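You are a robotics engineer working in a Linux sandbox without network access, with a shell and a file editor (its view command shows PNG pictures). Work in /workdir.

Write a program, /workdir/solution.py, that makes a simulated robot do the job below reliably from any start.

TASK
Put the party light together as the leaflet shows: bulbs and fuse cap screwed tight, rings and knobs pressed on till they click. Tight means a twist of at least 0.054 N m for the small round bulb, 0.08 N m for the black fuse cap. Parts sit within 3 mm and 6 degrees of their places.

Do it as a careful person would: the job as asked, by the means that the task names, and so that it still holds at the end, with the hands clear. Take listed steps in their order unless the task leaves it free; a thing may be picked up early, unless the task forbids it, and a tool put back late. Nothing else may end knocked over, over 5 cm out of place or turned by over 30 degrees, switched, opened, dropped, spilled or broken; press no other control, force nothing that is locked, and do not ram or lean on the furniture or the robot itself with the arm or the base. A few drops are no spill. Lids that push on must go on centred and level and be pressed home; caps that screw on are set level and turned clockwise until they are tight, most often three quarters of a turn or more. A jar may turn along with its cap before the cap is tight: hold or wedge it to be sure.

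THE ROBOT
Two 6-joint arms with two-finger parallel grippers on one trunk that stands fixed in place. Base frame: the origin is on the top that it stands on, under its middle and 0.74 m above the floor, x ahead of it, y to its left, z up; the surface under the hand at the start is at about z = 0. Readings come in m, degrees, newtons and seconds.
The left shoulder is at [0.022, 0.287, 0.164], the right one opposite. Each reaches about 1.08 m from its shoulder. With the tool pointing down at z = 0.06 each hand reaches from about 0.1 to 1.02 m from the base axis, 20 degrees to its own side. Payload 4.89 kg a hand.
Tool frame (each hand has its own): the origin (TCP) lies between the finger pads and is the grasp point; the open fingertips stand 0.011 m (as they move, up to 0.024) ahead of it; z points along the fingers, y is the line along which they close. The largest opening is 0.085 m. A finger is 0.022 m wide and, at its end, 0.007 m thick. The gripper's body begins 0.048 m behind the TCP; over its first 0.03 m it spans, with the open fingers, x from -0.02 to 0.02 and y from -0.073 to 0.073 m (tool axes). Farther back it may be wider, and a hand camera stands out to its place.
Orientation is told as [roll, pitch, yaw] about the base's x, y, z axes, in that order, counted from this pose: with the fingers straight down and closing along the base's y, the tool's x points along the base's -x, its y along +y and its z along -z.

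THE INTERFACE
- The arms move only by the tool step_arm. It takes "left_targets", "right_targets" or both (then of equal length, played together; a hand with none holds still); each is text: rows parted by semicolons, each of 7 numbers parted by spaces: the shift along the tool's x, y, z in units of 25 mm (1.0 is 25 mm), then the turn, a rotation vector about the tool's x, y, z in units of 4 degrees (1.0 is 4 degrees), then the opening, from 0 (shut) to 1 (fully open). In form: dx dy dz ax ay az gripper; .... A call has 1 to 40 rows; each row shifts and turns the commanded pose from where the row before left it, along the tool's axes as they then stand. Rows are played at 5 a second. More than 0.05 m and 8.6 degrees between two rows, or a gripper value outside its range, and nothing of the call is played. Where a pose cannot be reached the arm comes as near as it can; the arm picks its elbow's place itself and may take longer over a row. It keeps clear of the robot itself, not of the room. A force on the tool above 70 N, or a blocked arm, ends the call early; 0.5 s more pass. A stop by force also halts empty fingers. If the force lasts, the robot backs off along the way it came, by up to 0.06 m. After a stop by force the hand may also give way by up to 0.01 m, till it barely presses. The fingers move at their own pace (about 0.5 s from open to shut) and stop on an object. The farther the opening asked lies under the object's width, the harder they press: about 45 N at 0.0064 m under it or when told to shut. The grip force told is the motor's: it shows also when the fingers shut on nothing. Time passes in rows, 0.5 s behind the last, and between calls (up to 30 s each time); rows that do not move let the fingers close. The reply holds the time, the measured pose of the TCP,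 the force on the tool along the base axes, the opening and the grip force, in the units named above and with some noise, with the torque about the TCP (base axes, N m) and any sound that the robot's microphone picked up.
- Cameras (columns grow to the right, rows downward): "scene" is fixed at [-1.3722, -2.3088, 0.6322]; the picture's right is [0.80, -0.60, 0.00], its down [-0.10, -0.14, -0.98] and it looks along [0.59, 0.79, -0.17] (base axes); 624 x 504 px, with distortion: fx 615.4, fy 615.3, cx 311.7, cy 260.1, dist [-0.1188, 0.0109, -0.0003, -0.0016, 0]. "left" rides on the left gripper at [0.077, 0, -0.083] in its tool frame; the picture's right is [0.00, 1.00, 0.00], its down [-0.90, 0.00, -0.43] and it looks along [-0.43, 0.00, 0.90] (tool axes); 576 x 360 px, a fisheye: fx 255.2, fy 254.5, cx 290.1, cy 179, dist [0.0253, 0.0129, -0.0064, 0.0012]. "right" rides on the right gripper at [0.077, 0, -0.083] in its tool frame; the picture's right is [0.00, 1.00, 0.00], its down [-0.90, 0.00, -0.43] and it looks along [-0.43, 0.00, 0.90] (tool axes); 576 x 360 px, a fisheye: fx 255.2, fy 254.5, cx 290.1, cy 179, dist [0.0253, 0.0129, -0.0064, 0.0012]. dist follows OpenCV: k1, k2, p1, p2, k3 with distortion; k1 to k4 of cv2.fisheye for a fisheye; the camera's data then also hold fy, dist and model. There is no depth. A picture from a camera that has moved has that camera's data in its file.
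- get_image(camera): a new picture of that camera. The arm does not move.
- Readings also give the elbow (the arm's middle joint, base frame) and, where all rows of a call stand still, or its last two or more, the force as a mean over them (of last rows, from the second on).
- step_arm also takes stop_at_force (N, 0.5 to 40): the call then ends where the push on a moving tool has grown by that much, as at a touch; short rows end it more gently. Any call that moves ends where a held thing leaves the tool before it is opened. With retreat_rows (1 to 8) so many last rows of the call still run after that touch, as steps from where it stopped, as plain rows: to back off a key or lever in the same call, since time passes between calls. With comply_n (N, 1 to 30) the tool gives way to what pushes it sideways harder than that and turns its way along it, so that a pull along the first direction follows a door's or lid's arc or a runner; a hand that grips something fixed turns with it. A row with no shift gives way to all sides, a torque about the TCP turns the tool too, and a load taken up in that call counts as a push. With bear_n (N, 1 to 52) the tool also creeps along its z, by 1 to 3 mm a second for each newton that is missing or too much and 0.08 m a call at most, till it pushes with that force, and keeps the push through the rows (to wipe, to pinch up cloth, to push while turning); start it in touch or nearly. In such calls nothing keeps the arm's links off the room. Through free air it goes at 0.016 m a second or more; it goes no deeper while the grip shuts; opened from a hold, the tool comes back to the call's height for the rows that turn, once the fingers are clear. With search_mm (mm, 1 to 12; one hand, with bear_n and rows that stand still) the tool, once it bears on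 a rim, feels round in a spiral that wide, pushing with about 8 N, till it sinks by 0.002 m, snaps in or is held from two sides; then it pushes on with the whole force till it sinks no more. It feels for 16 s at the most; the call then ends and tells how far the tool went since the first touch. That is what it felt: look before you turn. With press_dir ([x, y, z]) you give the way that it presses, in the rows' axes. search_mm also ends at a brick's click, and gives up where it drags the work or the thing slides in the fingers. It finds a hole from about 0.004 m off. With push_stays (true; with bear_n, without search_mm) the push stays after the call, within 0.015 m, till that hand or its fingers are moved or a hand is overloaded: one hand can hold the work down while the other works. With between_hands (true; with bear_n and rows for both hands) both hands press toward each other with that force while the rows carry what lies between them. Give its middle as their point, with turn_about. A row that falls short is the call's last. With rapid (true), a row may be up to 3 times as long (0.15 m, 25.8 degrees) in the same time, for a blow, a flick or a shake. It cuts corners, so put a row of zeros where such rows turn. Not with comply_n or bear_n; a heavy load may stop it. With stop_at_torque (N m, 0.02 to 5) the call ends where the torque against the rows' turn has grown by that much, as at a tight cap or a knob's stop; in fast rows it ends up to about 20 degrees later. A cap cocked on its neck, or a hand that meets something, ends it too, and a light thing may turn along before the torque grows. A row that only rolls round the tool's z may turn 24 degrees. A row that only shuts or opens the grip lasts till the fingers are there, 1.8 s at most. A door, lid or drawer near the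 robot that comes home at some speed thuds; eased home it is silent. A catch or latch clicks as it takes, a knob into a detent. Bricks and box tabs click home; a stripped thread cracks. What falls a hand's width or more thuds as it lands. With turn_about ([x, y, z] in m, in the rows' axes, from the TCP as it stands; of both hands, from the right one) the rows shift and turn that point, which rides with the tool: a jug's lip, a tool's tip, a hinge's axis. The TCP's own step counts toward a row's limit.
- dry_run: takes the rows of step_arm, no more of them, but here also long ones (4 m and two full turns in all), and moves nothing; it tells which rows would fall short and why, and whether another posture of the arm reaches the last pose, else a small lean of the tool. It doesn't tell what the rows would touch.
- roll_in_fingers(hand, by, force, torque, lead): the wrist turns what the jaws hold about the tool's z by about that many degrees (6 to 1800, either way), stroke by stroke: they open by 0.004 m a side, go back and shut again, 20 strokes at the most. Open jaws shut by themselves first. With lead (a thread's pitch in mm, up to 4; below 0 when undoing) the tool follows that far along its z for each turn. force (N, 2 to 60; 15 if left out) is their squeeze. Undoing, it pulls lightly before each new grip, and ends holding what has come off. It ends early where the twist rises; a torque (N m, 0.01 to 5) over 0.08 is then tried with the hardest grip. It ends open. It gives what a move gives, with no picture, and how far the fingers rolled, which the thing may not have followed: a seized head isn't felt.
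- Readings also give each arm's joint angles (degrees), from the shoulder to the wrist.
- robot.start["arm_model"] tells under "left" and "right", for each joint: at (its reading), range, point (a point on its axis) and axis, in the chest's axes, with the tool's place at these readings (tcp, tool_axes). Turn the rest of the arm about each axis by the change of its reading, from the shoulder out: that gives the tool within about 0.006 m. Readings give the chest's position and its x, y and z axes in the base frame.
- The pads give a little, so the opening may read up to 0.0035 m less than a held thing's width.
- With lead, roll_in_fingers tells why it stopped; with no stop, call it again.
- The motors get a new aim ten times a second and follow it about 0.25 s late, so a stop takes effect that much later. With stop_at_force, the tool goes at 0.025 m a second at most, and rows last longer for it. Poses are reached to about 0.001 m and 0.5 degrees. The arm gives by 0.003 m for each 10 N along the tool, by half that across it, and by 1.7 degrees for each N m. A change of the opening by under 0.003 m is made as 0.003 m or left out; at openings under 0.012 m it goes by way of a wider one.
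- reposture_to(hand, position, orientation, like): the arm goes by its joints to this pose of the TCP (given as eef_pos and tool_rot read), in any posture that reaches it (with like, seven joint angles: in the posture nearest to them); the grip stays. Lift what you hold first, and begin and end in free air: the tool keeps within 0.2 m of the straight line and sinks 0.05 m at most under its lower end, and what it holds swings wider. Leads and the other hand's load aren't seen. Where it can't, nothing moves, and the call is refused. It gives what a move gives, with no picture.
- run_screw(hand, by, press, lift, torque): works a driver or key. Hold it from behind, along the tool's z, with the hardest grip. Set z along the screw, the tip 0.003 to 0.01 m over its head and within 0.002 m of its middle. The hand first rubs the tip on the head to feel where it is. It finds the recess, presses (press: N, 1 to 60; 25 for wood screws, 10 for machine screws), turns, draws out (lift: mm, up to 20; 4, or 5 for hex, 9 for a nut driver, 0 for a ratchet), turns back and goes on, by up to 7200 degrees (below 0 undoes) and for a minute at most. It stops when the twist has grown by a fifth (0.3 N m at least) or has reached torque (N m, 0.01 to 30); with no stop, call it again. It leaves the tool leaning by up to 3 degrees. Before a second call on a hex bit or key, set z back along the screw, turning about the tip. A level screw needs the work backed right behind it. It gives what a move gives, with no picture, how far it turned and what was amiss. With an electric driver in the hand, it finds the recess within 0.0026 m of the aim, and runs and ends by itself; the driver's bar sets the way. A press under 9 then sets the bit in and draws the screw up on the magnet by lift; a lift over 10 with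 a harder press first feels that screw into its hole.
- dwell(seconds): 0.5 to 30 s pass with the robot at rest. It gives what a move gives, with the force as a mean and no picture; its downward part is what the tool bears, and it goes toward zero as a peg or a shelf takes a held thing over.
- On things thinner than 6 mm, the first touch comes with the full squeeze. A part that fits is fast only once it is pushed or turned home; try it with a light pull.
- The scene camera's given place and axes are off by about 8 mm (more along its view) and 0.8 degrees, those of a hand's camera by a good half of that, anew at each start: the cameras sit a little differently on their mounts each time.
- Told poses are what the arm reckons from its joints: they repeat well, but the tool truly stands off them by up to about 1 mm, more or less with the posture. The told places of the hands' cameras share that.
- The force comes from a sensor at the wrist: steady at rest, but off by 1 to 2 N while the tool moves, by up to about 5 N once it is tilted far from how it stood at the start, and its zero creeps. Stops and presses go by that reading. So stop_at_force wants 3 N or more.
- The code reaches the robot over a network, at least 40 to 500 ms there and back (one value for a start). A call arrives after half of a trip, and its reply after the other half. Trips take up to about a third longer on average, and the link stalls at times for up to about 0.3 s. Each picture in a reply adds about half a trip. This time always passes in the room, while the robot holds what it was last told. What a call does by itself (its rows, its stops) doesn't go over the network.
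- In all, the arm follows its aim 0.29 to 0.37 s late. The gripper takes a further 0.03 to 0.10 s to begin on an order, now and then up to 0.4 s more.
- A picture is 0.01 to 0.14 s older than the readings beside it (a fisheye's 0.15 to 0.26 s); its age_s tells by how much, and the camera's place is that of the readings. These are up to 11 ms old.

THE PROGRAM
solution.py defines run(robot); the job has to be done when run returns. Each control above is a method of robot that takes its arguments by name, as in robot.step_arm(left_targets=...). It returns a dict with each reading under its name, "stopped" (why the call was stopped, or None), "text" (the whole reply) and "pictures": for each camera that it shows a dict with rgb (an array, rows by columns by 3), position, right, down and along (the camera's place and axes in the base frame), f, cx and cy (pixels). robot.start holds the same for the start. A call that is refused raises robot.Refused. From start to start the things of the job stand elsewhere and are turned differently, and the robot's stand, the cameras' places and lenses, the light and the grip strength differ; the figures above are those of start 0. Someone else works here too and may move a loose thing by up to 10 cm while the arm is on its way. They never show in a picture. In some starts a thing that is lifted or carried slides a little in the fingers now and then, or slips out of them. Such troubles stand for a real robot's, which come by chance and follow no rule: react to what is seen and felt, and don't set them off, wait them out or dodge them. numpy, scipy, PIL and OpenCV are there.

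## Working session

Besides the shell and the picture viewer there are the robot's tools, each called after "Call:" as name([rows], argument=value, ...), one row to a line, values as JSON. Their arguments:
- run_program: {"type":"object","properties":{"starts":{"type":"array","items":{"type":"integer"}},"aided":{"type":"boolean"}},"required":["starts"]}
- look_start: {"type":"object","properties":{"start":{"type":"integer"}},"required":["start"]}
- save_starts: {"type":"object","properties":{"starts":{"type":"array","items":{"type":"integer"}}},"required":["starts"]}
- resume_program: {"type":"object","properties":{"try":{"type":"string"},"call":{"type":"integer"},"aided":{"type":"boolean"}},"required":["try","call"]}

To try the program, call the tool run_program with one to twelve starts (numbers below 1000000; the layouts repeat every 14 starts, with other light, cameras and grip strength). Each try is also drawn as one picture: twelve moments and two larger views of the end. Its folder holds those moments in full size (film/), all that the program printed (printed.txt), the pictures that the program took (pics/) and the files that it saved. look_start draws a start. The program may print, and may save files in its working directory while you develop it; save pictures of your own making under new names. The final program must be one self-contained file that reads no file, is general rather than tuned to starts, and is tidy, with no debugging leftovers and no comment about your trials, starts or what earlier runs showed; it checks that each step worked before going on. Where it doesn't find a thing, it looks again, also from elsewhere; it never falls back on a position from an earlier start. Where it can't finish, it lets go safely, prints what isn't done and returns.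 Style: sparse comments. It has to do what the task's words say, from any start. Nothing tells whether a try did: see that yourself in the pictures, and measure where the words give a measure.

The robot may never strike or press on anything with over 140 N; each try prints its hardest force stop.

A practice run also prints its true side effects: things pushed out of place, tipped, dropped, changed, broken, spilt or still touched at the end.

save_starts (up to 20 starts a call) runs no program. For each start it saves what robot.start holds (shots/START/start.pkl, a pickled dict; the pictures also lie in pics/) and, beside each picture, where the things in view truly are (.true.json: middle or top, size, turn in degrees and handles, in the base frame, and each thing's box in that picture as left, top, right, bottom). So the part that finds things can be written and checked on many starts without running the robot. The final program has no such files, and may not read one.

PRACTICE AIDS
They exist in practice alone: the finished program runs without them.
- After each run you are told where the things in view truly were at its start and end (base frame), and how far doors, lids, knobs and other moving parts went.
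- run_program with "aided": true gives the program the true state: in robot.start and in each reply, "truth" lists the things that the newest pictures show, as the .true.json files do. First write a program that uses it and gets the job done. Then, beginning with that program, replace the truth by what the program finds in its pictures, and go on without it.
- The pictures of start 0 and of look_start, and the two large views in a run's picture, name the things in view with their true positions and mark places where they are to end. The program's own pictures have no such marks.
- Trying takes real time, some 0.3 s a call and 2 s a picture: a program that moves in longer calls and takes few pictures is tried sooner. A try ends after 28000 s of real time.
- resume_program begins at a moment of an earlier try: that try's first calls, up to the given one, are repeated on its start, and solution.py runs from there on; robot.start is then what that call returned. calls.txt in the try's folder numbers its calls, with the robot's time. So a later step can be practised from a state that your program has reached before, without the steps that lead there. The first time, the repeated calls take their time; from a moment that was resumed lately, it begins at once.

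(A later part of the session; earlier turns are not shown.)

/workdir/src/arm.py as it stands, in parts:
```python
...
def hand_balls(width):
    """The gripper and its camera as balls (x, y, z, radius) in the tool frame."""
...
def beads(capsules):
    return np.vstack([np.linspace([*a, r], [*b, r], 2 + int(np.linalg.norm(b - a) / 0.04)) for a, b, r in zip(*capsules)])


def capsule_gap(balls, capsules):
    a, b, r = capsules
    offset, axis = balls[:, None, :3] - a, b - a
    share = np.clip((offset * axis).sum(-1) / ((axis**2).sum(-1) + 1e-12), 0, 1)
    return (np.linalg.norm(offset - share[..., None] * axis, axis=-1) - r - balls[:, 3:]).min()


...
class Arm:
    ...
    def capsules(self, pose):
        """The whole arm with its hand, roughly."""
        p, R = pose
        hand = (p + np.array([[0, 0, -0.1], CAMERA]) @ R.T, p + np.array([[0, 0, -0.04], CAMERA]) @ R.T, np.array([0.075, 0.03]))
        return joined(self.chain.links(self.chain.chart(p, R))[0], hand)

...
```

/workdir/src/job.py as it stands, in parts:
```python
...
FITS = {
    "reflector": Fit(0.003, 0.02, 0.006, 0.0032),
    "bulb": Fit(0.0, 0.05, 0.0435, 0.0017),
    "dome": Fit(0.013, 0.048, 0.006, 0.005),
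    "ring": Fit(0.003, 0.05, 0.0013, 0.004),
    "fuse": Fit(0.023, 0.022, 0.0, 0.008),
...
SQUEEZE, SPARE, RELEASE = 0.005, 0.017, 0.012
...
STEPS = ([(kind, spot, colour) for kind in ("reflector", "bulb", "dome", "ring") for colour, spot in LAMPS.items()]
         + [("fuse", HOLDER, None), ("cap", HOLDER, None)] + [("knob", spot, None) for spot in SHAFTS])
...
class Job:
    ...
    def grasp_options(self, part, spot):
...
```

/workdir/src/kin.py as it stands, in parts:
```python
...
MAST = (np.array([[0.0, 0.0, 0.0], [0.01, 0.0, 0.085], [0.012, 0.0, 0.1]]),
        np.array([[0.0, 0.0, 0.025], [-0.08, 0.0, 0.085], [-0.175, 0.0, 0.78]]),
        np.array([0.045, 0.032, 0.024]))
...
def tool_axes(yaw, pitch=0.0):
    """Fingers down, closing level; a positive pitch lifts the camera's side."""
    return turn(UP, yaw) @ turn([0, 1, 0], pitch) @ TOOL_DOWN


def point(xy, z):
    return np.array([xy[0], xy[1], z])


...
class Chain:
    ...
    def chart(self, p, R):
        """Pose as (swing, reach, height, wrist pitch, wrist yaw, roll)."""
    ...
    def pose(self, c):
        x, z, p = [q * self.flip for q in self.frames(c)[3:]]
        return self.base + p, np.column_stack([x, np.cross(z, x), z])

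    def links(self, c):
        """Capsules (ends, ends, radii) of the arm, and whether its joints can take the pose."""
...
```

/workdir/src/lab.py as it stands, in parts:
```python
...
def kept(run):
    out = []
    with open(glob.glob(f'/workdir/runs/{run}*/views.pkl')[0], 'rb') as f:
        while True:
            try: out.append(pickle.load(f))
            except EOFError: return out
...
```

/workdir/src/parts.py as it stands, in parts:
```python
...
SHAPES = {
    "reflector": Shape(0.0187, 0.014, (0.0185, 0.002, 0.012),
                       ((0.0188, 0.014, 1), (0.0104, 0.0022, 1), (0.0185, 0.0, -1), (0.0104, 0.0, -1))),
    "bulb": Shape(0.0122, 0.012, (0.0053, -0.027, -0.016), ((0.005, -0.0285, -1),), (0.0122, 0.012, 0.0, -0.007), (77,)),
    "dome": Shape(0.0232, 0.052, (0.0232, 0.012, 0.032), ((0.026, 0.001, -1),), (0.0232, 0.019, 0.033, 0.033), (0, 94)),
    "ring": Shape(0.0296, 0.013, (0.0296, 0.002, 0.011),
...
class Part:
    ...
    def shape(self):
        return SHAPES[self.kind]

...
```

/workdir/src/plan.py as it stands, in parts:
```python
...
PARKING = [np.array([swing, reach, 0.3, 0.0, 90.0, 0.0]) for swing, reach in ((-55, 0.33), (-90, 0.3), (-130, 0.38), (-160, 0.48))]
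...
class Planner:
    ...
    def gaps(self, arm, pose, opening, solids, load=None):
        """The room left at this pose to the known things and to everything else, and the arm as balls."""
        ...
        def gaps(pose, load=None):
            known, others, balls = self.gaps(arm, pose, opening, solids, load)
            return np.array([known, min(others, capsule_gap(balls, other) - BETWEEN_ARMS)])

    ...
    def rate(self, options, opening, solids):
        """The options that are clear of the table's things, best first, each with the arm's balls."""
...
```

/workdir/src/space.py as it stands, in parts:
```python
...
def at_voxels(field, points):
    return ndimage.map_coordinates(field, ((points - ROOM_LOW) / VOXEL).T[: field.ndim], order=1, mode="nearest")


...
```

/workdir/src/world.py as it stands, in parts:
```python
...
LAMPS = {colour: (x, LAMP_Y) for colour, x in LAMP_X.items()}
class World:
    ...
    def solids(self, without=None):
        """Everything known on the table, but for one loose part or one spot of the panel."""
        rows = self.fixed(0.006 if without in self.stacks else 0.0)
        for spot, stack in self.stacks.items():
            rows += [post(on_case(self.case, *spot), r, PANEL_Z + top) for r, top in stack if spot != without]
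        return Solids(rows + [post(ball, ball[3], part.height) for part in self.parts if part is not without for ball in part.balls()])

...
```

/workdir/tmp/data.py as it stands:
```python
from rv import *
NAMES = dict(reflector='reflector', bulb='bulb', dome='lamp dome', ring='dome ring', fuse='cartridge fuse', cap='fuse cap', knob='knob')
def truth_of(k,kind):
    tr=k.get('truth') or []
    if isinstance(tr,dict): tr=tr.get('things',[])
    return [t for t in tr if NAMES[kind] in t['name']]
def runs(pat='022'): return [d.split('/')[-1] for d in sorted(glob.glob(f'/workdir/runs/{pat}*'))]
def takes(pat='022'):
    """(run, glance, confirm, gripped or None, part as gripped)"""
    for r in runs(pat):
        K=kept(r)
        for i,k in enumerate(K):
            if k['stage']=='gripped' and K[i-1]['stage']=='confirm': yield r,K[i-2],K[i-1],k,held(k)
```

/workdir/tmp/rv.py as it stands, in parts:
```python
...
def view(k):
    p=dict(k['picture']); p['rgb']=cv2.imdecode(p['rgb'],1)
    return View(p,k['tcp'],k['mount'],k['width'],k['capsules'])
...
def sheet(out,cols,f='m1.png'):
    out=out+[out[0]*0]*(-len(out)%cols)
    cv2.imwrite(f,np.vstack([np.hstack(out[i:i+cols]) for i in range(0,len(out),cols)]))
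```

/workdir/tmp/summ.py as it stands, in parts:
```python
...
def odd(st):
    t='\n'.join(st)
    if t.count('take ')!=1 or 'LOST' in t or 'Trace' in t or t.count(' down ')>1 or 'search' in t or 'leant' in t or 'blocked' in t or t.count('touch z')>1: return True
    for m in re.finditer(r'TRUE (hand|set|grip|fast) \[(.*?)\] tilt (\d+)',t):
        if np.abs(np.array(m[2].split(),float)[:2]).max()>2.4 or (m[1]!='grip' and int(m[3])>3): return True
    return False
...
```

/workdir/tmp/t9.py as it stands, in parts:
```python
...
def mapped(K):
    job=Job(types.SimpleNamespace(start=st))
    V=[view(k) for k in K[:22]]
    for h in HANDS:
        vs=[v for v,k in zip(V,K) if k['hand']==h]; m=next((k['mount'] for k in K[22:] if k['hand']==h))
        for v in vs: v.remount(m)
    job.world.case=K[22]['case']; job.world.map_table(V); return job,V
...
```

View /workdir/runs/028_start143/film.png

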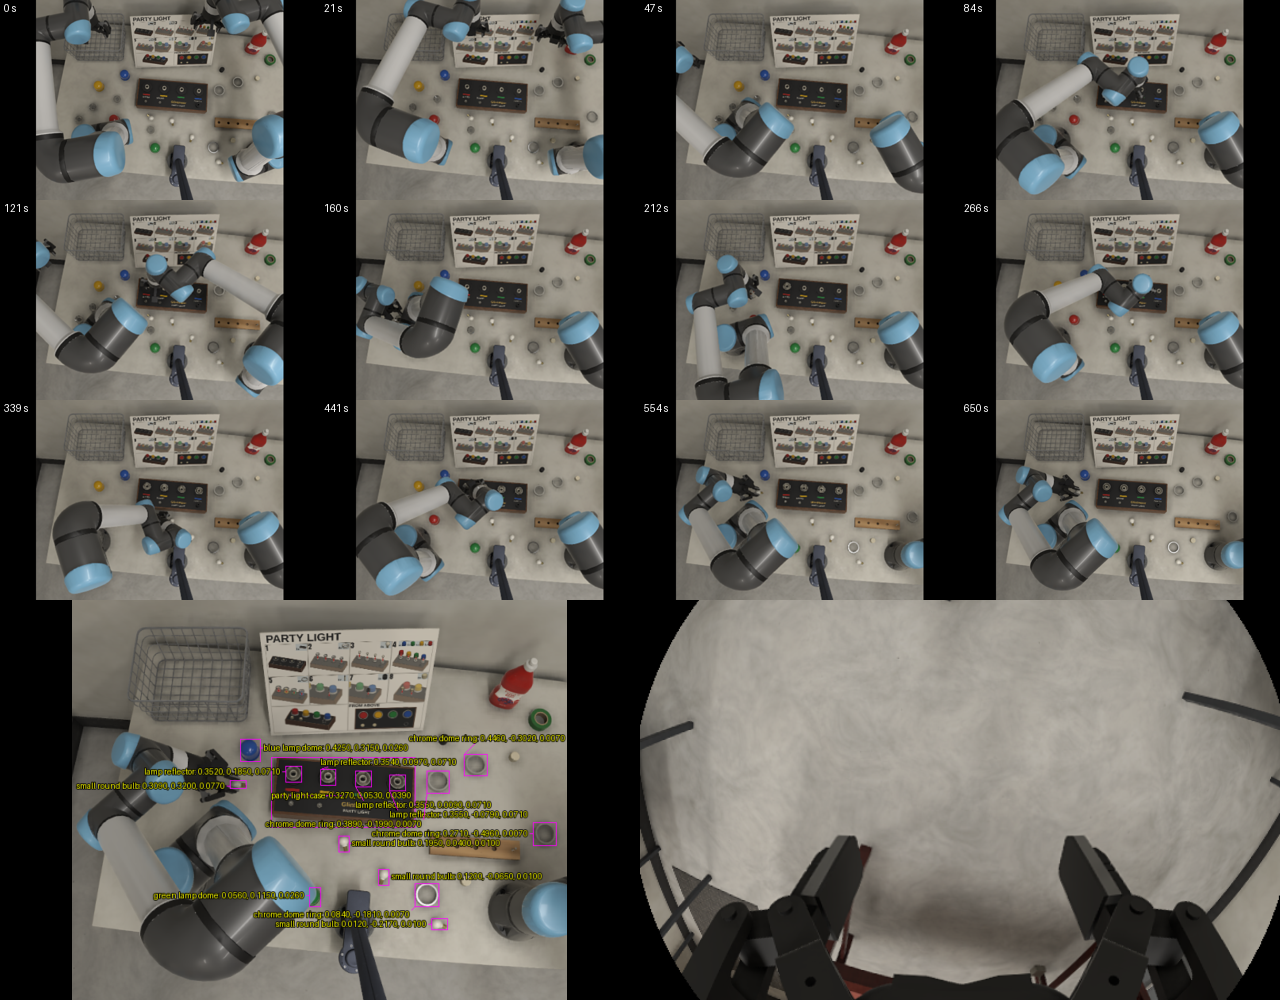

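```bash
cd /workdir/tmp && cat > pl.py <<'E'
from t9 import *
from collections import Counter
def state(run, pic):
    K=kept(run); job,V=mapped(K); k=K[pic]; W=job.world
    W.case=k['case']; W.parts=[Part(*p) for p in k['parts']]
    n=STEPS.index(tuple(k['step'])) if k['step'] else 0
    for kind,spot,_ in STEPS[:n]: W.stacks[spot].append((SHAPES[kind].radius,FITS[kind].rest+SHAPES[kind].top))
    for arm in job.arms:
        arm.aim=arm.chain.pose(PARKING[0]); arm.parked=True
    return job,K
E
cat > t11.py <<'E'
from pl import *
K=kept('028_start146'); pic=[i for i,k in enumerate(K) if k['step'] and k['step'][0]=='bulb' and k['step'][2]=='blue'][16]
del K
job,K=state('028_start146',pic); W=job.world; P=job.planner
part=[p for p in W.parts if p.kind=='bulb']; print([(np.round(p.p,3),round(p.score,2)) for p in part]); part=part[0]
print('room',at_voxels(W.room,point(part.middle,0.004)[None]), at_voxels(W.room,point(part.middle,0.03)[None]),at_voxels(W.room,point(part.middle,0.08)[None]))
opts=list(job.grasp_options(part,LAMPS['blue'])); op=part.shape.width+SPARE
rated=P.rate(opts,op,W.solids(part)); print(len(opts),len(rated))
for o,balls in rated[:70]:
    idle=o.arm.other
    print(o.arm.hand,o.tag,round(o.cost),[round(capsule_gap(balls,idle.capsules(idle.chain.pose(c))),3) for c in PARKING])
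for o in opts:
    if o.arm.hand=='left' and o.tag[0] in (0,180): print(o.tag,[np.round(P.gaps(o.arm,q,op,W.solids(part))[:2],3).tolist() for q in o.poses])
E
python3 t11.py 2>&1 | tail -100
```

```text
[(array([ 0.153, -0.315,  0.012]), np.float64(0.18))]
room [0.41293609] [0.41293609] [0.41450651]
196 82
left (0, 40) 21 [np.float64(-0.073), np.float64(-0.0), np.float64(0.009), np.float64(0.009)]
left (-15, 40) 38 [np.float64(-0.073), np.float64(-0.0), np.float64(0.018), np.float64(0.018)]
left (0, 33) 28 [np.float64(-0.069), np.float64(-0.013), np.float64(0.01), np.float64(0.01)]
left (-15, 33) 44 [np.float64(-0.069), np.float64(-0.014), np.float64(0.017), np.float64(0.017)]
left (15, 33) 44 [np.float64(-0.069), np.float64(-0.012), np.float64(0.006), np.float64(0.006)]
left (15, 40) 38 [np.float64(-0.073), np.float64(-0.001), np.float64(0.002), np.float64(0.002)]
left (180, 0) 119 [np.float64(-0.09), np.float64(-0.049), np.float64(0.014), np.float64(0.014)]
left (0, 0) 119 [np.float64(-0.09), np.float64(-0.049), np.float64(0.014), np.float64(0.014)]
left (180, 12) 131 [np.float64(-0.098), np.float64(-0.089), np.float64(0.016), np.float64(0.016)]
left (195, 0) 134 [np.float64(-0.09), np.float64(-0.049), np.float64(0.018), np.float64(0.018)]
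left (15, 0) 134 [np.float64(-0.09), np.float64(-0.049), np.float64(0.018), np.float64(0.018)]
left (165, 0) 134 [np.float64(-0.09), np.float64(-0.049), np.float64(0.014), np.float64(0.014)]
left (0, -15) 134 [np.float64(-0.1), np.float64(-0.085), np.float64(0.017), np.float64(0.017)]
left (-15, 0) 134 [np.float64(-0.09), np.float64(-0.053), np.float64(0.014), np.float64(0.014)]
left (0, 12) 131 [np.float64(-0.072), np.float64(-0.037), np.float64(0.013), np.float64(0.013)]
left (180, -15) 134 [np.float64(-0.064), np.float64(0.001), np.float64(0.012), np.float64(0.012)]
left (180, 25) 144 [np.float64(-0.092), np.float64(-0.071), np.float64(0.011), np.float64(0.019)]
left (195, 12) 146 [np.float64(-0.094), np.float64(-0.085), np.float64(0.022), np.float64(0.022)]
left (0, -25) 144 [np.float64(-0.092), np.float64(-0.071), np.float64(0.011), np.float64(0.019)]
left (150, 0) 149 [np.float64(-0.09), np.float64(-0.049), np.float64(0.016), np.float64(0.016)]
left (165, -15) 149 [np.float64(-0.076), np.float64(0.004), np.float64(0.015), np.float64(0.015)]
left (-15, 12) 146 [np.float64(-0.082), np.float64(-0.046), np.float64(0.015), np.float64(0.015)]
left (210, 0) 149 [np.float64(-0.09), np.float64(-0.049), np.float64(0.021), np.float64(0.021)]
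left (30, 0) 149 [np.float64(-0.09), np.float64(-0.049), np.float64(0.024), np.float64(0.024)]
left (165, 12) 146 [np.float64(-0.1), np.float64(-0.086), np.float64(0.013), np.float64(0.013)]
left (15, -15) 149 [np.float64(-0.099), np.float64(-0.081), np.float64(0.024), np.float64(0.024)]
left (180, 33) 152 [np.float64(-0.077), np.float64(-0.063), np.float64(0.019), np.float64(0.021)]
left (15, 12) 146 [np.float64(-0.07), np.float64(-0.024), np.float64(0.014), np.float64(0.014)]
left (-30, 0) 149 [np.float64(-0.09), np.float64(-0.062), np.float64(0.016), np.float64(0.016)]
left (180, -25) 144 [np.float64(-0.044), np.float64(0.005), np.float64(0.011), np.float64(0.011)]
left (195, -15) 149 [np.float64(-0.062), np.float64(-0.006), np.float64(0.013), np.float64(0.013)]
left (-15, -15) 149 [np.float64(-0.099), np.float64(-0.089), np.float64(0.004), np.float64(0.013)]
left (180, 40) 159 [np.float64(-0.077), np.float64(-0.054), np.float64(0.022), np.float64(0.022)]
left (165, -25) 159 [np.float64(-0.042), np.float64(0.014), np.float64(0.016), np.float64(0.016)]
left (0, 25) 144 [np.float64(-0.074), np.float64(-0.026), np.float64(0.011), np.float64(0.011)]
left (195, 25) 159 [np.float64(-0.094), np.float64(-0.055), np.float64(0.027), np.float64(0.027)]
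left (15, -25) 159 [np.float64(-0.094), np.float64(-0.055), np.float64(0.027), np.float64(0.027)]
left (210, 12) 161 [np.float64(-0.089), np.float64(-0.084), np.float64(0.026), np.float64(0.026)]
left (-15, 25) 159 [np.float64(-0.075), np.float64(-0.029), np.float64(0.016), np.float64(0.016)]
left (135, 0) 164 [np.float64(-0.09), np.float64(-0.049), np.float64(0.022), np.float64(0.022)]
left (30, 12) 161 [np.float64(-0.068), np.float64(-0.019), np.float64(0.018), np.float64(0.018)]
left (150, -15) 164 [np.float64(-0.085), np.float64(-0.005), np.float64(0.021), np.float64(0.021)]
left (-30, 12) 161 [np.float64(-0.088), np.float64(-0.049), np.float64(0.02), np.float64(0.02)]
left (210, -15) 164 [np.float64(-0.065), np.float64(-0.011), np.float64(0.015), np.float64(0.015)]
left (165, 25) 159 [np.float64(-0.089), np.float64(-0.087), np.float64(-0.018), np.float64(0.013)]
left (45, 0) 164 [np.float64(-0.09), np.float64(-0.049), np.float64(0.032), np.float64(0.032)]
left (150, 12) 161 [np.float64(-0.101), np.float64(-0.075), np.float64(0.007), np.float64(0.013)]
left (30, -15) 164 [np.float64(-0.09), np.float64(-0.073), np.float64(0.032), np.float64(0.032)]
left (195, 33) 167 [np.float64(-0.078), np.float64(-0.045), np.float64(0.031), np.float64(0.031)]
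left (-15, -25) 159 [np.float64(-0.089), np.float64(-0.087), np.float64(-0.018), np.float64(0.013)]
left (150, -25) 174 [np.float64(-0.043), np.float64(0.024), np.float64(0.024), np.float64(0.024)]
left (165, 33) 167 [np.float64(-0.074), np.float64(-0.083), np.float64(-0.018), np.float64(0.012)]
left (195, 40) 174 [np.float64(-0.078), np.float64(-0.034), np.float64(0.033), np.float64(0.033)]
left (210, 25) 174 [np.float64(-0.086), np.float64(-0.042), np.float64(0.034), np.float64(0.034)]
left (135, 12) 176 [np.float64(-0.099), np.float64(-0.062), np.float64(0.005), np.float64(0.016)]
left (30, -25) 174 [np.float64(-0.086), np.float64(-0.042), np.float64(0.034), np.float64(0.034)]
left (-30, -15) 164 [np.float64(-0.099), np.float64(-0.078), np.float64(-0.005), np.float64(0.012)]
left (195, -25) 159 [np.float64(-0.053), np.float64(-0.003), np.float64(0.009), np.float64(0.009)]
left (-30, 25) 174 [np.float64(-0.075), np.float64(-0.029), np.float64(0.024), np.float64(0.024)]
left (135, -15) 179 [np.float64(-0.073), np.float64(-0.014), np.float64(0.029), np.float64(0.029)]
left (15, 25) 159 [np.float64(-0.072), np.float64(-0.021), np.float64(0.009), np.float64(0.009)]
left (45, -15) 179 [np.float64(-0.081), np.float64(-0.067), np.float64(0.039), np.float64(0.039)]
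left (210, 33) 182 [np.float64(-0.073), np.float64(-0.028), np.float64(0.035), np.float64(0.035)]
left (225, 12) 176 [np.float64(-0.081), np.float64(-0.08), np.float64(0.013), np.float64(0.013)]
right (45, -25) 174 [np.float64(0.41), np.float64(0.432), np.float64(0.559), np.float64(0.559)]
left (45, 12) 176 [np.float64(-0.07), np.float64(-0.014), np.float64(0.012), np.float64(0.012)]
left (-30, 33) 182 [np.float64(-0.068), np.float64(-0.014), np.float64(0.027), np.float64(0.027)]
left (135, -25) 189 [np.float64(-0.043), np.float64(0.024), np.float64(0.033), np.float64(0.033)]
right (225, 40) 189 [np.float64(0.375), np.float64(0.4), np.float64(0.535), np.float64(0.559)]
right (-45, 40) 189 [np.float64(0.315), np.float64(0.333), np.float64(0.459), np.float64(0.467)]
(0, 40) [[0.099, 0.021], [0.053, 0.021], [0.038, 0.009]]
(0, 33) [[0.098, 0.019], [0.052, 0.019], [0.037, 0.01]]
(0, 25) [[0.097, 0.018], [0.05, 0.018], [0.036, 0.011]]
(0, 12) [[0.096, 0.019], [0.049, 0.019], [0.037, 0.013]]
(0, 0) [[0.095, 0.021], [0.048, 0.021], [0.038, 0.014]]
(0, -15) [[0.095, 0.027], [0.05, 0.027], [0.035, 0.017]]
(0, -25) [[0.096, 0.031], [0.052, 0.031], [0.031, 0.019]]
(180, 40) [[0.097, 0.036], [0.051, 0.035], [0.022, 0.022]]
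(180, 33) [[0.096, 0.034], [0.052, 0.034], [0.026, 0.021]]
(180, 25) [[0.096, 0.031], [0.052, 0.031], [0.031, 0.019]]
(180, 12) [[0.095, 0.026], [0.05, 0.026], [0.036, 0.016]]
(180, 0) [[0.095, 0.021], [0.048, 0.021], [0.038, 0.014]]
(180, -15) [[0.096, 0.019], [0.049, 0.019], [0.037, 0.012]]
(180, -25) [[0.097, 0.018], [0.05, 0.018], [0.036, 0.011]]
```

```bash
cd /workdir/tmp && cat > t12.py <<'E'
from t9 import *
job=Job(types.SimpleNamespace(start=st)); L,Rr=job.arms
def pairs(arm,c):
    (a,b,r),ok=arm.chain.links(c); p,R=arm.chain.pose(c)
    hand=hand_balls(0.03); hand[:,:3]=p+hand[:,:3]@R.T
    out={}
    B=[beads([a[i:i+1],b[i:i+1],r[i:i+1]]) for i in range(9)]+[hand]
    for i in range(3,10):
        out[f'{i}m']=capsule_gap(B[i],MAST)
        for j in range(0,min(i-2,6)):
            out[f'{i}-{j}']=capsule_gap(B[i],[a[j:j+1],b[j:j+1],r[j:j+1]])
    return ' '.join(f'{k}:{v*1000:.0f}' for k,v in sorted(out.items(),key=lambda kv:kv[1])[:4])
for name,p,yaw,pit in (('ok',(0.3097,0.338,0.1253),89.8,40.2),('ok',(0.3083,0.3376,0.0958),92.9,40.1),('no',(0.3083,0.3376,0.108),92.9,40.1),('no',(0.3083,0.3376,0.12),92.9,40.1)):
    c=L.chain.chart(np.array(p),tool_axes(yaw,pit)); print(name,np.round(c,2),pairs(L,c), np.round(L.chain.links(c)[0][1][4],3))
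for c in ([27.36,0.15,0.12,7.02,103.29,118.18],[27.21,0.18,0.11,21.4,103.23,-30.28],[11.22,0.16,0.11,23.82,97.82,-17.12],[-7.04,0.13,0.11,24.83,92.97,-6.38]): print('no',c,pairs(Rr,np.array(c)))
for c in ([34.26,0.2,0.12,-14.96,91.1,4.11],[-13.61,0.12,0.11,18.66,106.95,-40.81],[-31.73,0.12,0.11,21.63,102.84,-29.26]): print('no',c,pairs(L,np.array(c)))
E
python3 t12.py; cd ..; grep -h "   dry" runs/028_start14[01245]/notes.txt | sed 's/.*(row [0-9]*: //; s/short by.*//' | sort | uniq -c;  grep -h "   dry" runs/028_start14[01245]/notes.txt | cut -c1-200 | head -12
```

```text
ok [-47.4    0.11   0.13  31.97  64.2   34.89] 9-2:35 9-3:50 3-0:64 8-5:76 [0.022 0.162 0.53 ]
ok [-49.17   0.1    0.1   31.32  63.56  36.19] 9-2:29 9-3:44 3-0:64 8-5:76 [0.034 0.165 0.534]
no [-49.17   0.1    0.11  31.32  63.56  36.19] 9-2:27 9-3:43 3-0:64 8-5:76 [0.028 0.158 0.528]
no [-49.17   0.1    0.12  31.32  63.56  36.19] 9-2:27 9-3:42 3-0:64 8-5:76 [0.022 0.151 0.523]
no [27.36, 0.15, 0.12, 7.02, 103.29, 118.18] 9-2:45 9-3:57 3-0:64 8-5:79
no [27.21, 0.18, 0.11, 21.4, 103.23, -30.28] 3-0:64 9-2:74 8-5:79 9-1:80
no [11.22, 0.16, 0.11, 23.82, 97.82, -17.12] 9-2:52 3-0:64 9-3:68 9-1:73
no [-7.04, 0.13, 0.11, 24.83, 92.97, -6.38] 9-2:24 9-3:34 3-0:64 9-1:69
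no [34.26, 0.2, 0.12, -14.96, 91.1, 4.11] 9-2:20 9-3:28 5-1:50 6-1:50
no [-13.61, 0.12, 0.11, 18.66, 106.95, -40.81] 9-1:22 9-2:23 9-3:45 9-0:54
no [-31.73, 0.12, 0.11, 21.63, 102.84, -29.26] 9-2:19 9-1:29 9-3:49 3-0:64
     14 the arm would meet the robot's body; 
   dry right [ 77.8    0.12   0.03  25.69 111.46 -37.25] [-55.27   0.33   0.3    0.    89.6   -0.57] right hand would fall short: row 20, 21 (row 20: the arm would meet the robot's body; short by 0.03
   dry right [ 65.15   0.11   0.02  37.29 105.67 -19.53] [-55.27   0.33   0.3    0.    89.6   -0.57] right hand would fall short: row 14, 15 (row 14: the arm would meet the robot's body; short by 0.00
   dry left [ 43.78   0.12   0.03  24.2  113.15 -41.19] [-54.79   0.33   0.3   -0.1   90.1    0.21] left hand would fall short: row 16, 17 (row 16: the arm would meet the robot's body; short by 0.032 
   dry left [-85.24   0.16   0.04  11.96  89.01   4.65] [-90.     0.3    0.3    0.06  90.03   0.03] left hand would fall short: row 20 (row 20: the arm would meet the robot's body; short by 0.03 m and
   dry right [ 37.45   0.12   0.11  23.3   99.33 -20.62] [-130.04    0.38    0.3     0.     90.     -0.04] right hand would fall short: row 20 (row 20: the arm would meet the robot's body; short by 0.
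   dry right [ 45.17   0.16   0.03  11.61  93.05 -14.51] [-90.1    0.3    0.3    0.    89.91  -0.13] right hand would fall short: row 14 (row 14: the arm would meet the robot's body; short by 0.02 m a
   dry left [-29.27   0.16   0.04  12.    89.85   0.72] [-55.06   0.33   0.3    0.2   90.    -0.16] left hand would fall short: row 27 (row 27: the arm would meet the robot's body; short by 0.036 m an
   dry left [-65.98   0.15   0.04  11.23  94.27 -20.56] [-55.04   0.33   0.3    0.3   90.    -0.04] left hand would fall short: row 19 (row 19: the arm would meet the robot's body; short by 0.01 m and
   dry right [51.73  0.16  0.03 11.92 88.6   6.59] [-130.02    0.38    0.3    -0.5    90.2    -0.02] right hand would fall short: row 13 (row 13: the arm would meet the robot's body; short by 0.012 m 
   dry left [ 50.57   0.14   0.03  26.02 121.52 -46.97] [-55.1    0.33   0.3   -0.1   90.1    0.  ] left hand would fall short: row 22, 23 (row 22: the arm would meet the robot's body; short by 0.029 
   dry right [-22.52   0.13   0.11  15.84 109.6  -49.77] [-55.     0.33   0.3    0.03  90.03  -0.06] right hand would fall short: row 9, 10, 11, 12, 13, 14, 15, 16 (row 9: the arm would meet the robot
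   dry right [-38.39   0.13   0.11  20.08 105.22 -35.68] [-55.     0.33   0.3    0.03  90.03  -0.06] right hand would fall short: row 6, 7, 8, 9, 10, 11, 12, 13 (row 6: the arm would meet the robot's 
```

```bash
cd /workdir/tmp && python3 - <<'E'
import re
s=open('summ.py').read()
s=s.replace("or t.count('touch z')>1:","or t.count('touch z')>1 or t.count('felt')>1 or re.search(r'(down|felt) -[2-9]',t) or re.search(r'seen \\[.*\\] 0\\.[0-3]',t):")
open('summ.py','w').write(s)
E
python3 summ.py 028_start14[01245] . 620; python3 summ.py 028_start146 reflector 900
```

```text
# 028_start140
== bulb yellow t=409.0 call 160 take bulb [0.344 -0.24 0.012] right (180, 0) lay down at [0.49 -0.33 0.03] axis [0. 0.97 0.22] tool [0. 0.01 -1.] take bulb [0.49 -0.33 0.012] right (0, 33) seat (45,) down 2.4 felt -0.5 seen [-2.2 -1.3] 0.69 rolled 1060.0 None z 47.7 rolled 38.0 T z 47.3
== bulb blue t=724.5 call 236 search bulb at [0.30719334 0.17982989] search bulb at [0.15885705 -0.53265354] take bulb [0.153 -0.531 0.012] right (0, 40) seat (-45,) down 0.0 seen [-2. 1.3] 0.65 rolled 1040.0 None z 49.1 rolled 28.0 T z 48.4
== ring green t=1194.0 call 409 take ring [0.043 -0.302 0.] right (105, 40) seat (-180,) down 29.8 felt 27.7 felt 27.3 felt 26.9 down 32.2 felt 27.9 felt 24.3 felt -0.5 seen [-1. 0.4] 0.40 touch z 34.4 press 30 True z 33.3
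# 028_start141
== bulb blue t=807.8 call 228 take bulb [0.598 -0.156 0.012] right (45, -25) lay down at [0.451 -0.206 0.032] axis [0.42 -0.88 0.22] tool [0.15 -0.32 -0.93] take bulb [0.45 -0.21 0.012] right (0, 40) seat (30,) down 4.7 felt 0.8 seen [0.8 -0.7] 0.65 rolled 1040.0 None z 47.9 rolled 30.0 T z 47.9
== fuse None t=1488.1 call 470 take fuse [0.163 -0.261 0.005] right (45, 12) block [-1.3 -1.5 -6.] 0.53 block [-0.3 -0.4 -2.2] 0.42 glance [] search fuse at [0.03674354 0.19786293] search fuse at [0.32706973 0.67103878] search fuse at [0.084 0.008] search fuse at [0.652 -0.52] search fuse at [0.588 -0.384] search fuse at [0.036 0.312] search fuse at [0.068 -0.32] search fuse at [-0.052 -0.472] search fuse at [-0.06 0.04] search fuse at [-0.052 0.408] search fuse at [0.1 0.52] search fuse at [0.148 -0.456] search fuse at [0.468 0.784] search fuse at [-0.044 -0.4] search fuse at [0.484 -0.096] search fuse at [0.66 
# 028_start142
== bulb yellow t=482.6 call 165 take bulb [0.553 -0.322 0.012] right (180, 12) lay down at [0.491 -0.412 0.029] axis [-0.47 0.86 0.22] tool [-0.1 0.18 -0.98] take bulb [0.49 -0.41 0.012] right (0, 40) seat (45,) down 5.0 felt 0.3 seen [-1.1 -0.7] 0.74 rolled 1060.0 None z 47.5 rolled 8.0 T z 47.3
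== bulb blue t=802.1 call 240 take bulb [0.356 -0.28 0.012] right (195, 0) lay down at [0.43 -0.311 0.031] axis [-0.18 0.96 0.22] tool [0. -0. -1.] take bulb [0.43 -0.31 0.012] right (0, 40) seat (-45,) down 4.5 felt 0.4 seen [-1.3 0.7] 0.66 rolled 1050.0 None z 47.4 rolled 18.0 T z 47.7
== cap None t=1551.4 call 506 take cap [0.33 -0.535 0.] right (-15, 0) seat (45,) down 1.4 seen [-0.3 0.] 0.35 rolled 1076.0 T z 43.7
# 028_start144
== reflector blue t=268.3 call 117 take reflector [0.181 0.659 0.] left (75, 0) seat (-60,) down 3.8 felt -4.0 seen [-0.7 -0.2] 0.77
== bulb red t=311.5 call 136 take bulb [0.43 0.149 0.012] left (195, 0) lay down at [0.41 0.41 0.03] axis [-0.24 0.95 0.22] tool [0. -0. -1.] take bulb [0.41 0.41 0.012] left (0, 40) seat (45,) down 0.0 seen [-1.8 -1.] 0.77 rolled 1084.0 T z 46.2
== bulb yellow t=458.0 call 178 take bulb [0.441 -0.063 0.012] right (0, 0) lay down at [0.43 -0.09 0.031] axis [0.84 -0.49 0.22] tool [-0. 0. -1.] take bulb [0.43 -0.09 0.012] right (0, 40) seat (30,) down 0.1 seen [-2.5 -0.8] 0.73 rolled 1040.0 None z 47.8 rolled 18.0 T z 47.9
== ring red t=1071.8 call 363 take ring [0.477 -0.248 0.] right (0, 0) take ring [0.358 -0.18 0.] right (15, 0) seat (60,) down 1.6 seen [-1.1 0.] 0.47 touch z 35.1 press 30 True z 33.8
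# 028_start145
== reflector yellow t=212.1 call 77 take reflector [0.304 0.557 0.] left (120, 0) take reflector [0.246 0.658 0.] left (135, 0) seat (30,) down 11.4 felt -0.8 seen [-0.7 -0.3] 0.68
== reflector blue t=306.6 call 119 search reflector at [0.66 -0.512] search reflector at [0.588 -0.384] search reflector at [0.06 0.032] search reflector at [-0.044 -0.472] search reflector at [0.156 -0.448] search reflector at [-0.06 0.032] search reflector at [0.084 -0.32] search reflector at [0.468 0.784] search reflector at [-0.052 0.408] search reflector at [0.492 -0.064] search reflector at [0.1 0.512] search reflector at [0.668 -0.064] search reflector at [0.484 0.344] take reflector [0.305 0.557 0.] left (15, 0) glance [] take reflector [0.255 0.474 0.] left (0, 12) seat (-75,) down -0.8 seen [-0.1 0.3] 0
== bulb blue t=949.0 call 268 take bulb [0.093 -0.003 0.012] left (135, 0) lay down at [0.15 -0.19 0.031] axis [0.97 -0.07 0.22] tool [-0. 0. -1.] take bulb [0.15 -0.19 0.012] right (0, 40) seat (-45,) down 4.1 felt 0.0 seen [-1.1 0.1] 0.59 rolled 1050.0 None z 48.2 rolled 19.0 T z 48.7
== ring yellow t=1432.4 call 425 take ring [0.469 -0.151 0.] right (15, 0) seat (45,) down 0.0 seen [-0.6 -0.1] 0.39 touch z 34.7 press 30 True z 33.8
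# 028_start146
== reflector red t=128.1 call 57 take reflector [0.179 0.423 0.] left (-15, 40) seat (60,) down 17.5 felt 4.3 felt 4.3 felt 3.6 down 16.8 felt 3.9 felt 4.0 felt 2.2 seen [-0.8 0.1] 0.55
```

```bash
cd /workdir/tmp && cat ../src/view.py | sed -n 95,170p; cat > t13.py <<'E'
from data import *
out=[]
for r in runs('028'):
    K=kept(r)
    ks=[k for k in K if k['step'] and k['step'][0]=='fuse' and k['stage']=='take'][:2]
    for k in ks:
        v=view(k); f=[Part(*p) for p in k['parts'] if p[0]=='fuse'][0]
        im=np.clip(v.soft,0,255).astype(np.uint8)[...,::-1].copy()
        cv2.putText(im,r,(2,12),0,0.5,(0,255,255)); out.append(cv2.resize(im,None,fx=0.7,fy=0.7))
    del K
sheet(out[:8],2)
E
python3 t13.py; grep -h "   block" ../runs/028*/notes.txt
```

```text
    @staticmethod
    def sample(image, pixels, how=cv2.INTER_LINEAR):
        shape, flat = pixels.shape[:-1], pixels.reshape(-1, 2).astype(np.float32)
        padded = np.resize(flat, (len(flat) // 256 + 1, 256, 2))
        out = cv2.remap(image, padded, None, how, borderMode=cv2.BORDER_CONSTANT)
        return out.reshape(-1, *image.shape[2:])[: len(flat)].reshape(shape + image.shape[2:])

    def sees(self, points):
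        return self.sample(self.open, self.project(points), cv2.INTER_NEAREST) > 0

    def colours(self, pixels):
        """White-balanced colours; NaN where the robot is in the way."""
        seen = self.sample(self.open, pixels, cv2.INTER_NEAREST) > 0
        return np.where(seen[..., None], self.sample(self.soft, pixels) / self.white, np.nan).astype(np.float32)

    def plan_view(self, grid, image=None):
        """The picture laid on a grid of points, and how sharp it is there (0 where hidden)."""
        pixels = self.project(grid).astype(np.float32)
        sight = self.p - grid
        span = np.linalg.norm(sight, axis=-1)
        sharp = (sight[..., 2] / span) ** 2 * np.minimum(0.3 / span, 1.5)
        sharp *= cv2.remap(self.open, pixels, None, cv2.INTER_NEAREST)
        return cv2.remap(self.soft if image is None else image, pixels, None, cv2.INTER_LINEAR), sharp.astype(np.float32)

    def across(self, points, tangents):
        """Pixels of outline points, and the picture's direction to the right of each tangent."""
        pixels = self.project(points)
        t = unit(self.project(points + 1e-4 * tangents) - pixels)
        return pixels, np.stack([-t[..., 1], t[..., 0]], -1)

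    def find_edges(self, points, tangents, signs, reach):
        """The colour step next to each outline point: its pixel, normal and weight."""
        pixels, normals = self.across(points, tangents)
        steps = np.arange(-reach - 1.0, reach + 1.01, 0.5)
        line = pixels[:, None] + steps[None, :, None] * normals[:, None]
        colour = self.sample(self.soft, line, cv2.INTER_CUBIC)
        step = colour[:, 2:] - colour[:, :-2]
        size = np.sqrt((step**2).mean(-1))
        size *= (signs[:, None] * step.sum(-1) >= 0)
        peak = (size[:, 1:-1] >= size[:, :-2]) & (size[:, 1:-1] > size[:, 2:])
        near = np.exp(-0.5 * (steps[2:-2] / (0.7 * reach)) ** 2)
        i = np.argmax(np.sqrt(size[:, 1:-1]) * peak * near, 1) + 1
        n = np.arange(len(i))
        a, b, c = size[n, i - 1], size[n, i], size[n, i + 1]
        shift = steps[i + 1] + 0.25 * np.clip((a - c) / np.minimum(a - 2 * b + c, -1e-6), -1, 1)
        seen = self.sample(self.open, line[:, [0, -1]], cv2.INTER_NEAREST).all(1)
        pixels, along = pixels + shift[:, None] * normals, 0.5 * normals[:, ::-1] * [1, -1]
        askew = ((self.sample(self.soft, pixels + along) - self.sample(self.soft, pixels - along)) ** 2).mean(-1)
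        weight = np.clip((b - 1.0) / 5.0, 0, 1) * np.exp(-2 * askew / (b * b + 1e-6)) * peak[n, i - 1] * seen
        return pixels, normals, weight


def fit_outline(views, outline, start, reaches, prior=None):
    """Fits the parameters of outline(view, x) to the pictures' edges; gives them and the share that agrees."""
    x = np.array(start, float)
    for reach in reaches:
        found = []
        for view in views:
            points, tangents, signs, shown = outline(view, x)
            pixels, normals, weight = view.find_edges(points, tangents, signs, reach)
            found.append((pixels, normals, weight * shown, shown & view.sees(points)))

        def misses(x):
            return [((v.project(outline(v, x)[0]) - f[0]) * f[1]).sum(1) for v, f in zip(views, found)]

        def residuals(x):
            held = (x - start) / prior if prior is not None else []
            return np.concatenate([m * np.sqrt(f[2]) for m, f in zip(misses(x), found)] + [held])

        x = least_squares(residuals, x, loss="cauchy", f_scale=0.15 * reach + 0.1, x_scale=MM, max_nfev=12).x
    leeway = [max(0.8, 0.0007 * v.focal[0] / np.linalg.norm(outline(v, x)[0].mean(0) - v.p)) for v in views]
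    agree = sum(((np.abs(m) < most) * f[2] * f[3]).sum() for m, f, most in zip(misses(x), found, leeway))
    return x, agree / max(sum(f[3].sum() for f in found), 20)

   block [ 0.1 -0.4 -0.5] 0.63
   block [ 0.   0.6 -1.2] 0.68
   block [-1.3 -1.5 -6. ] 0.53
   block [-0.3 -0.4 -2.2] 0.42
   block [-1.9 -1.9  3.4] 0.53
   block [-0.3  0.  -1.6] 0.47
   block [ 0.9 -0.4 -0.7] 0.56
   block [ 0.5 -0.3 -0.4] 0.54
   block [ 0.6 -0.2  1. ] 0.70
   block [0.  0.2 0. ] 0.79
   block [ 0.3  0.1 -0.8] 0.69
   block [ -0.9   0.1 -11.3] 0.55
```

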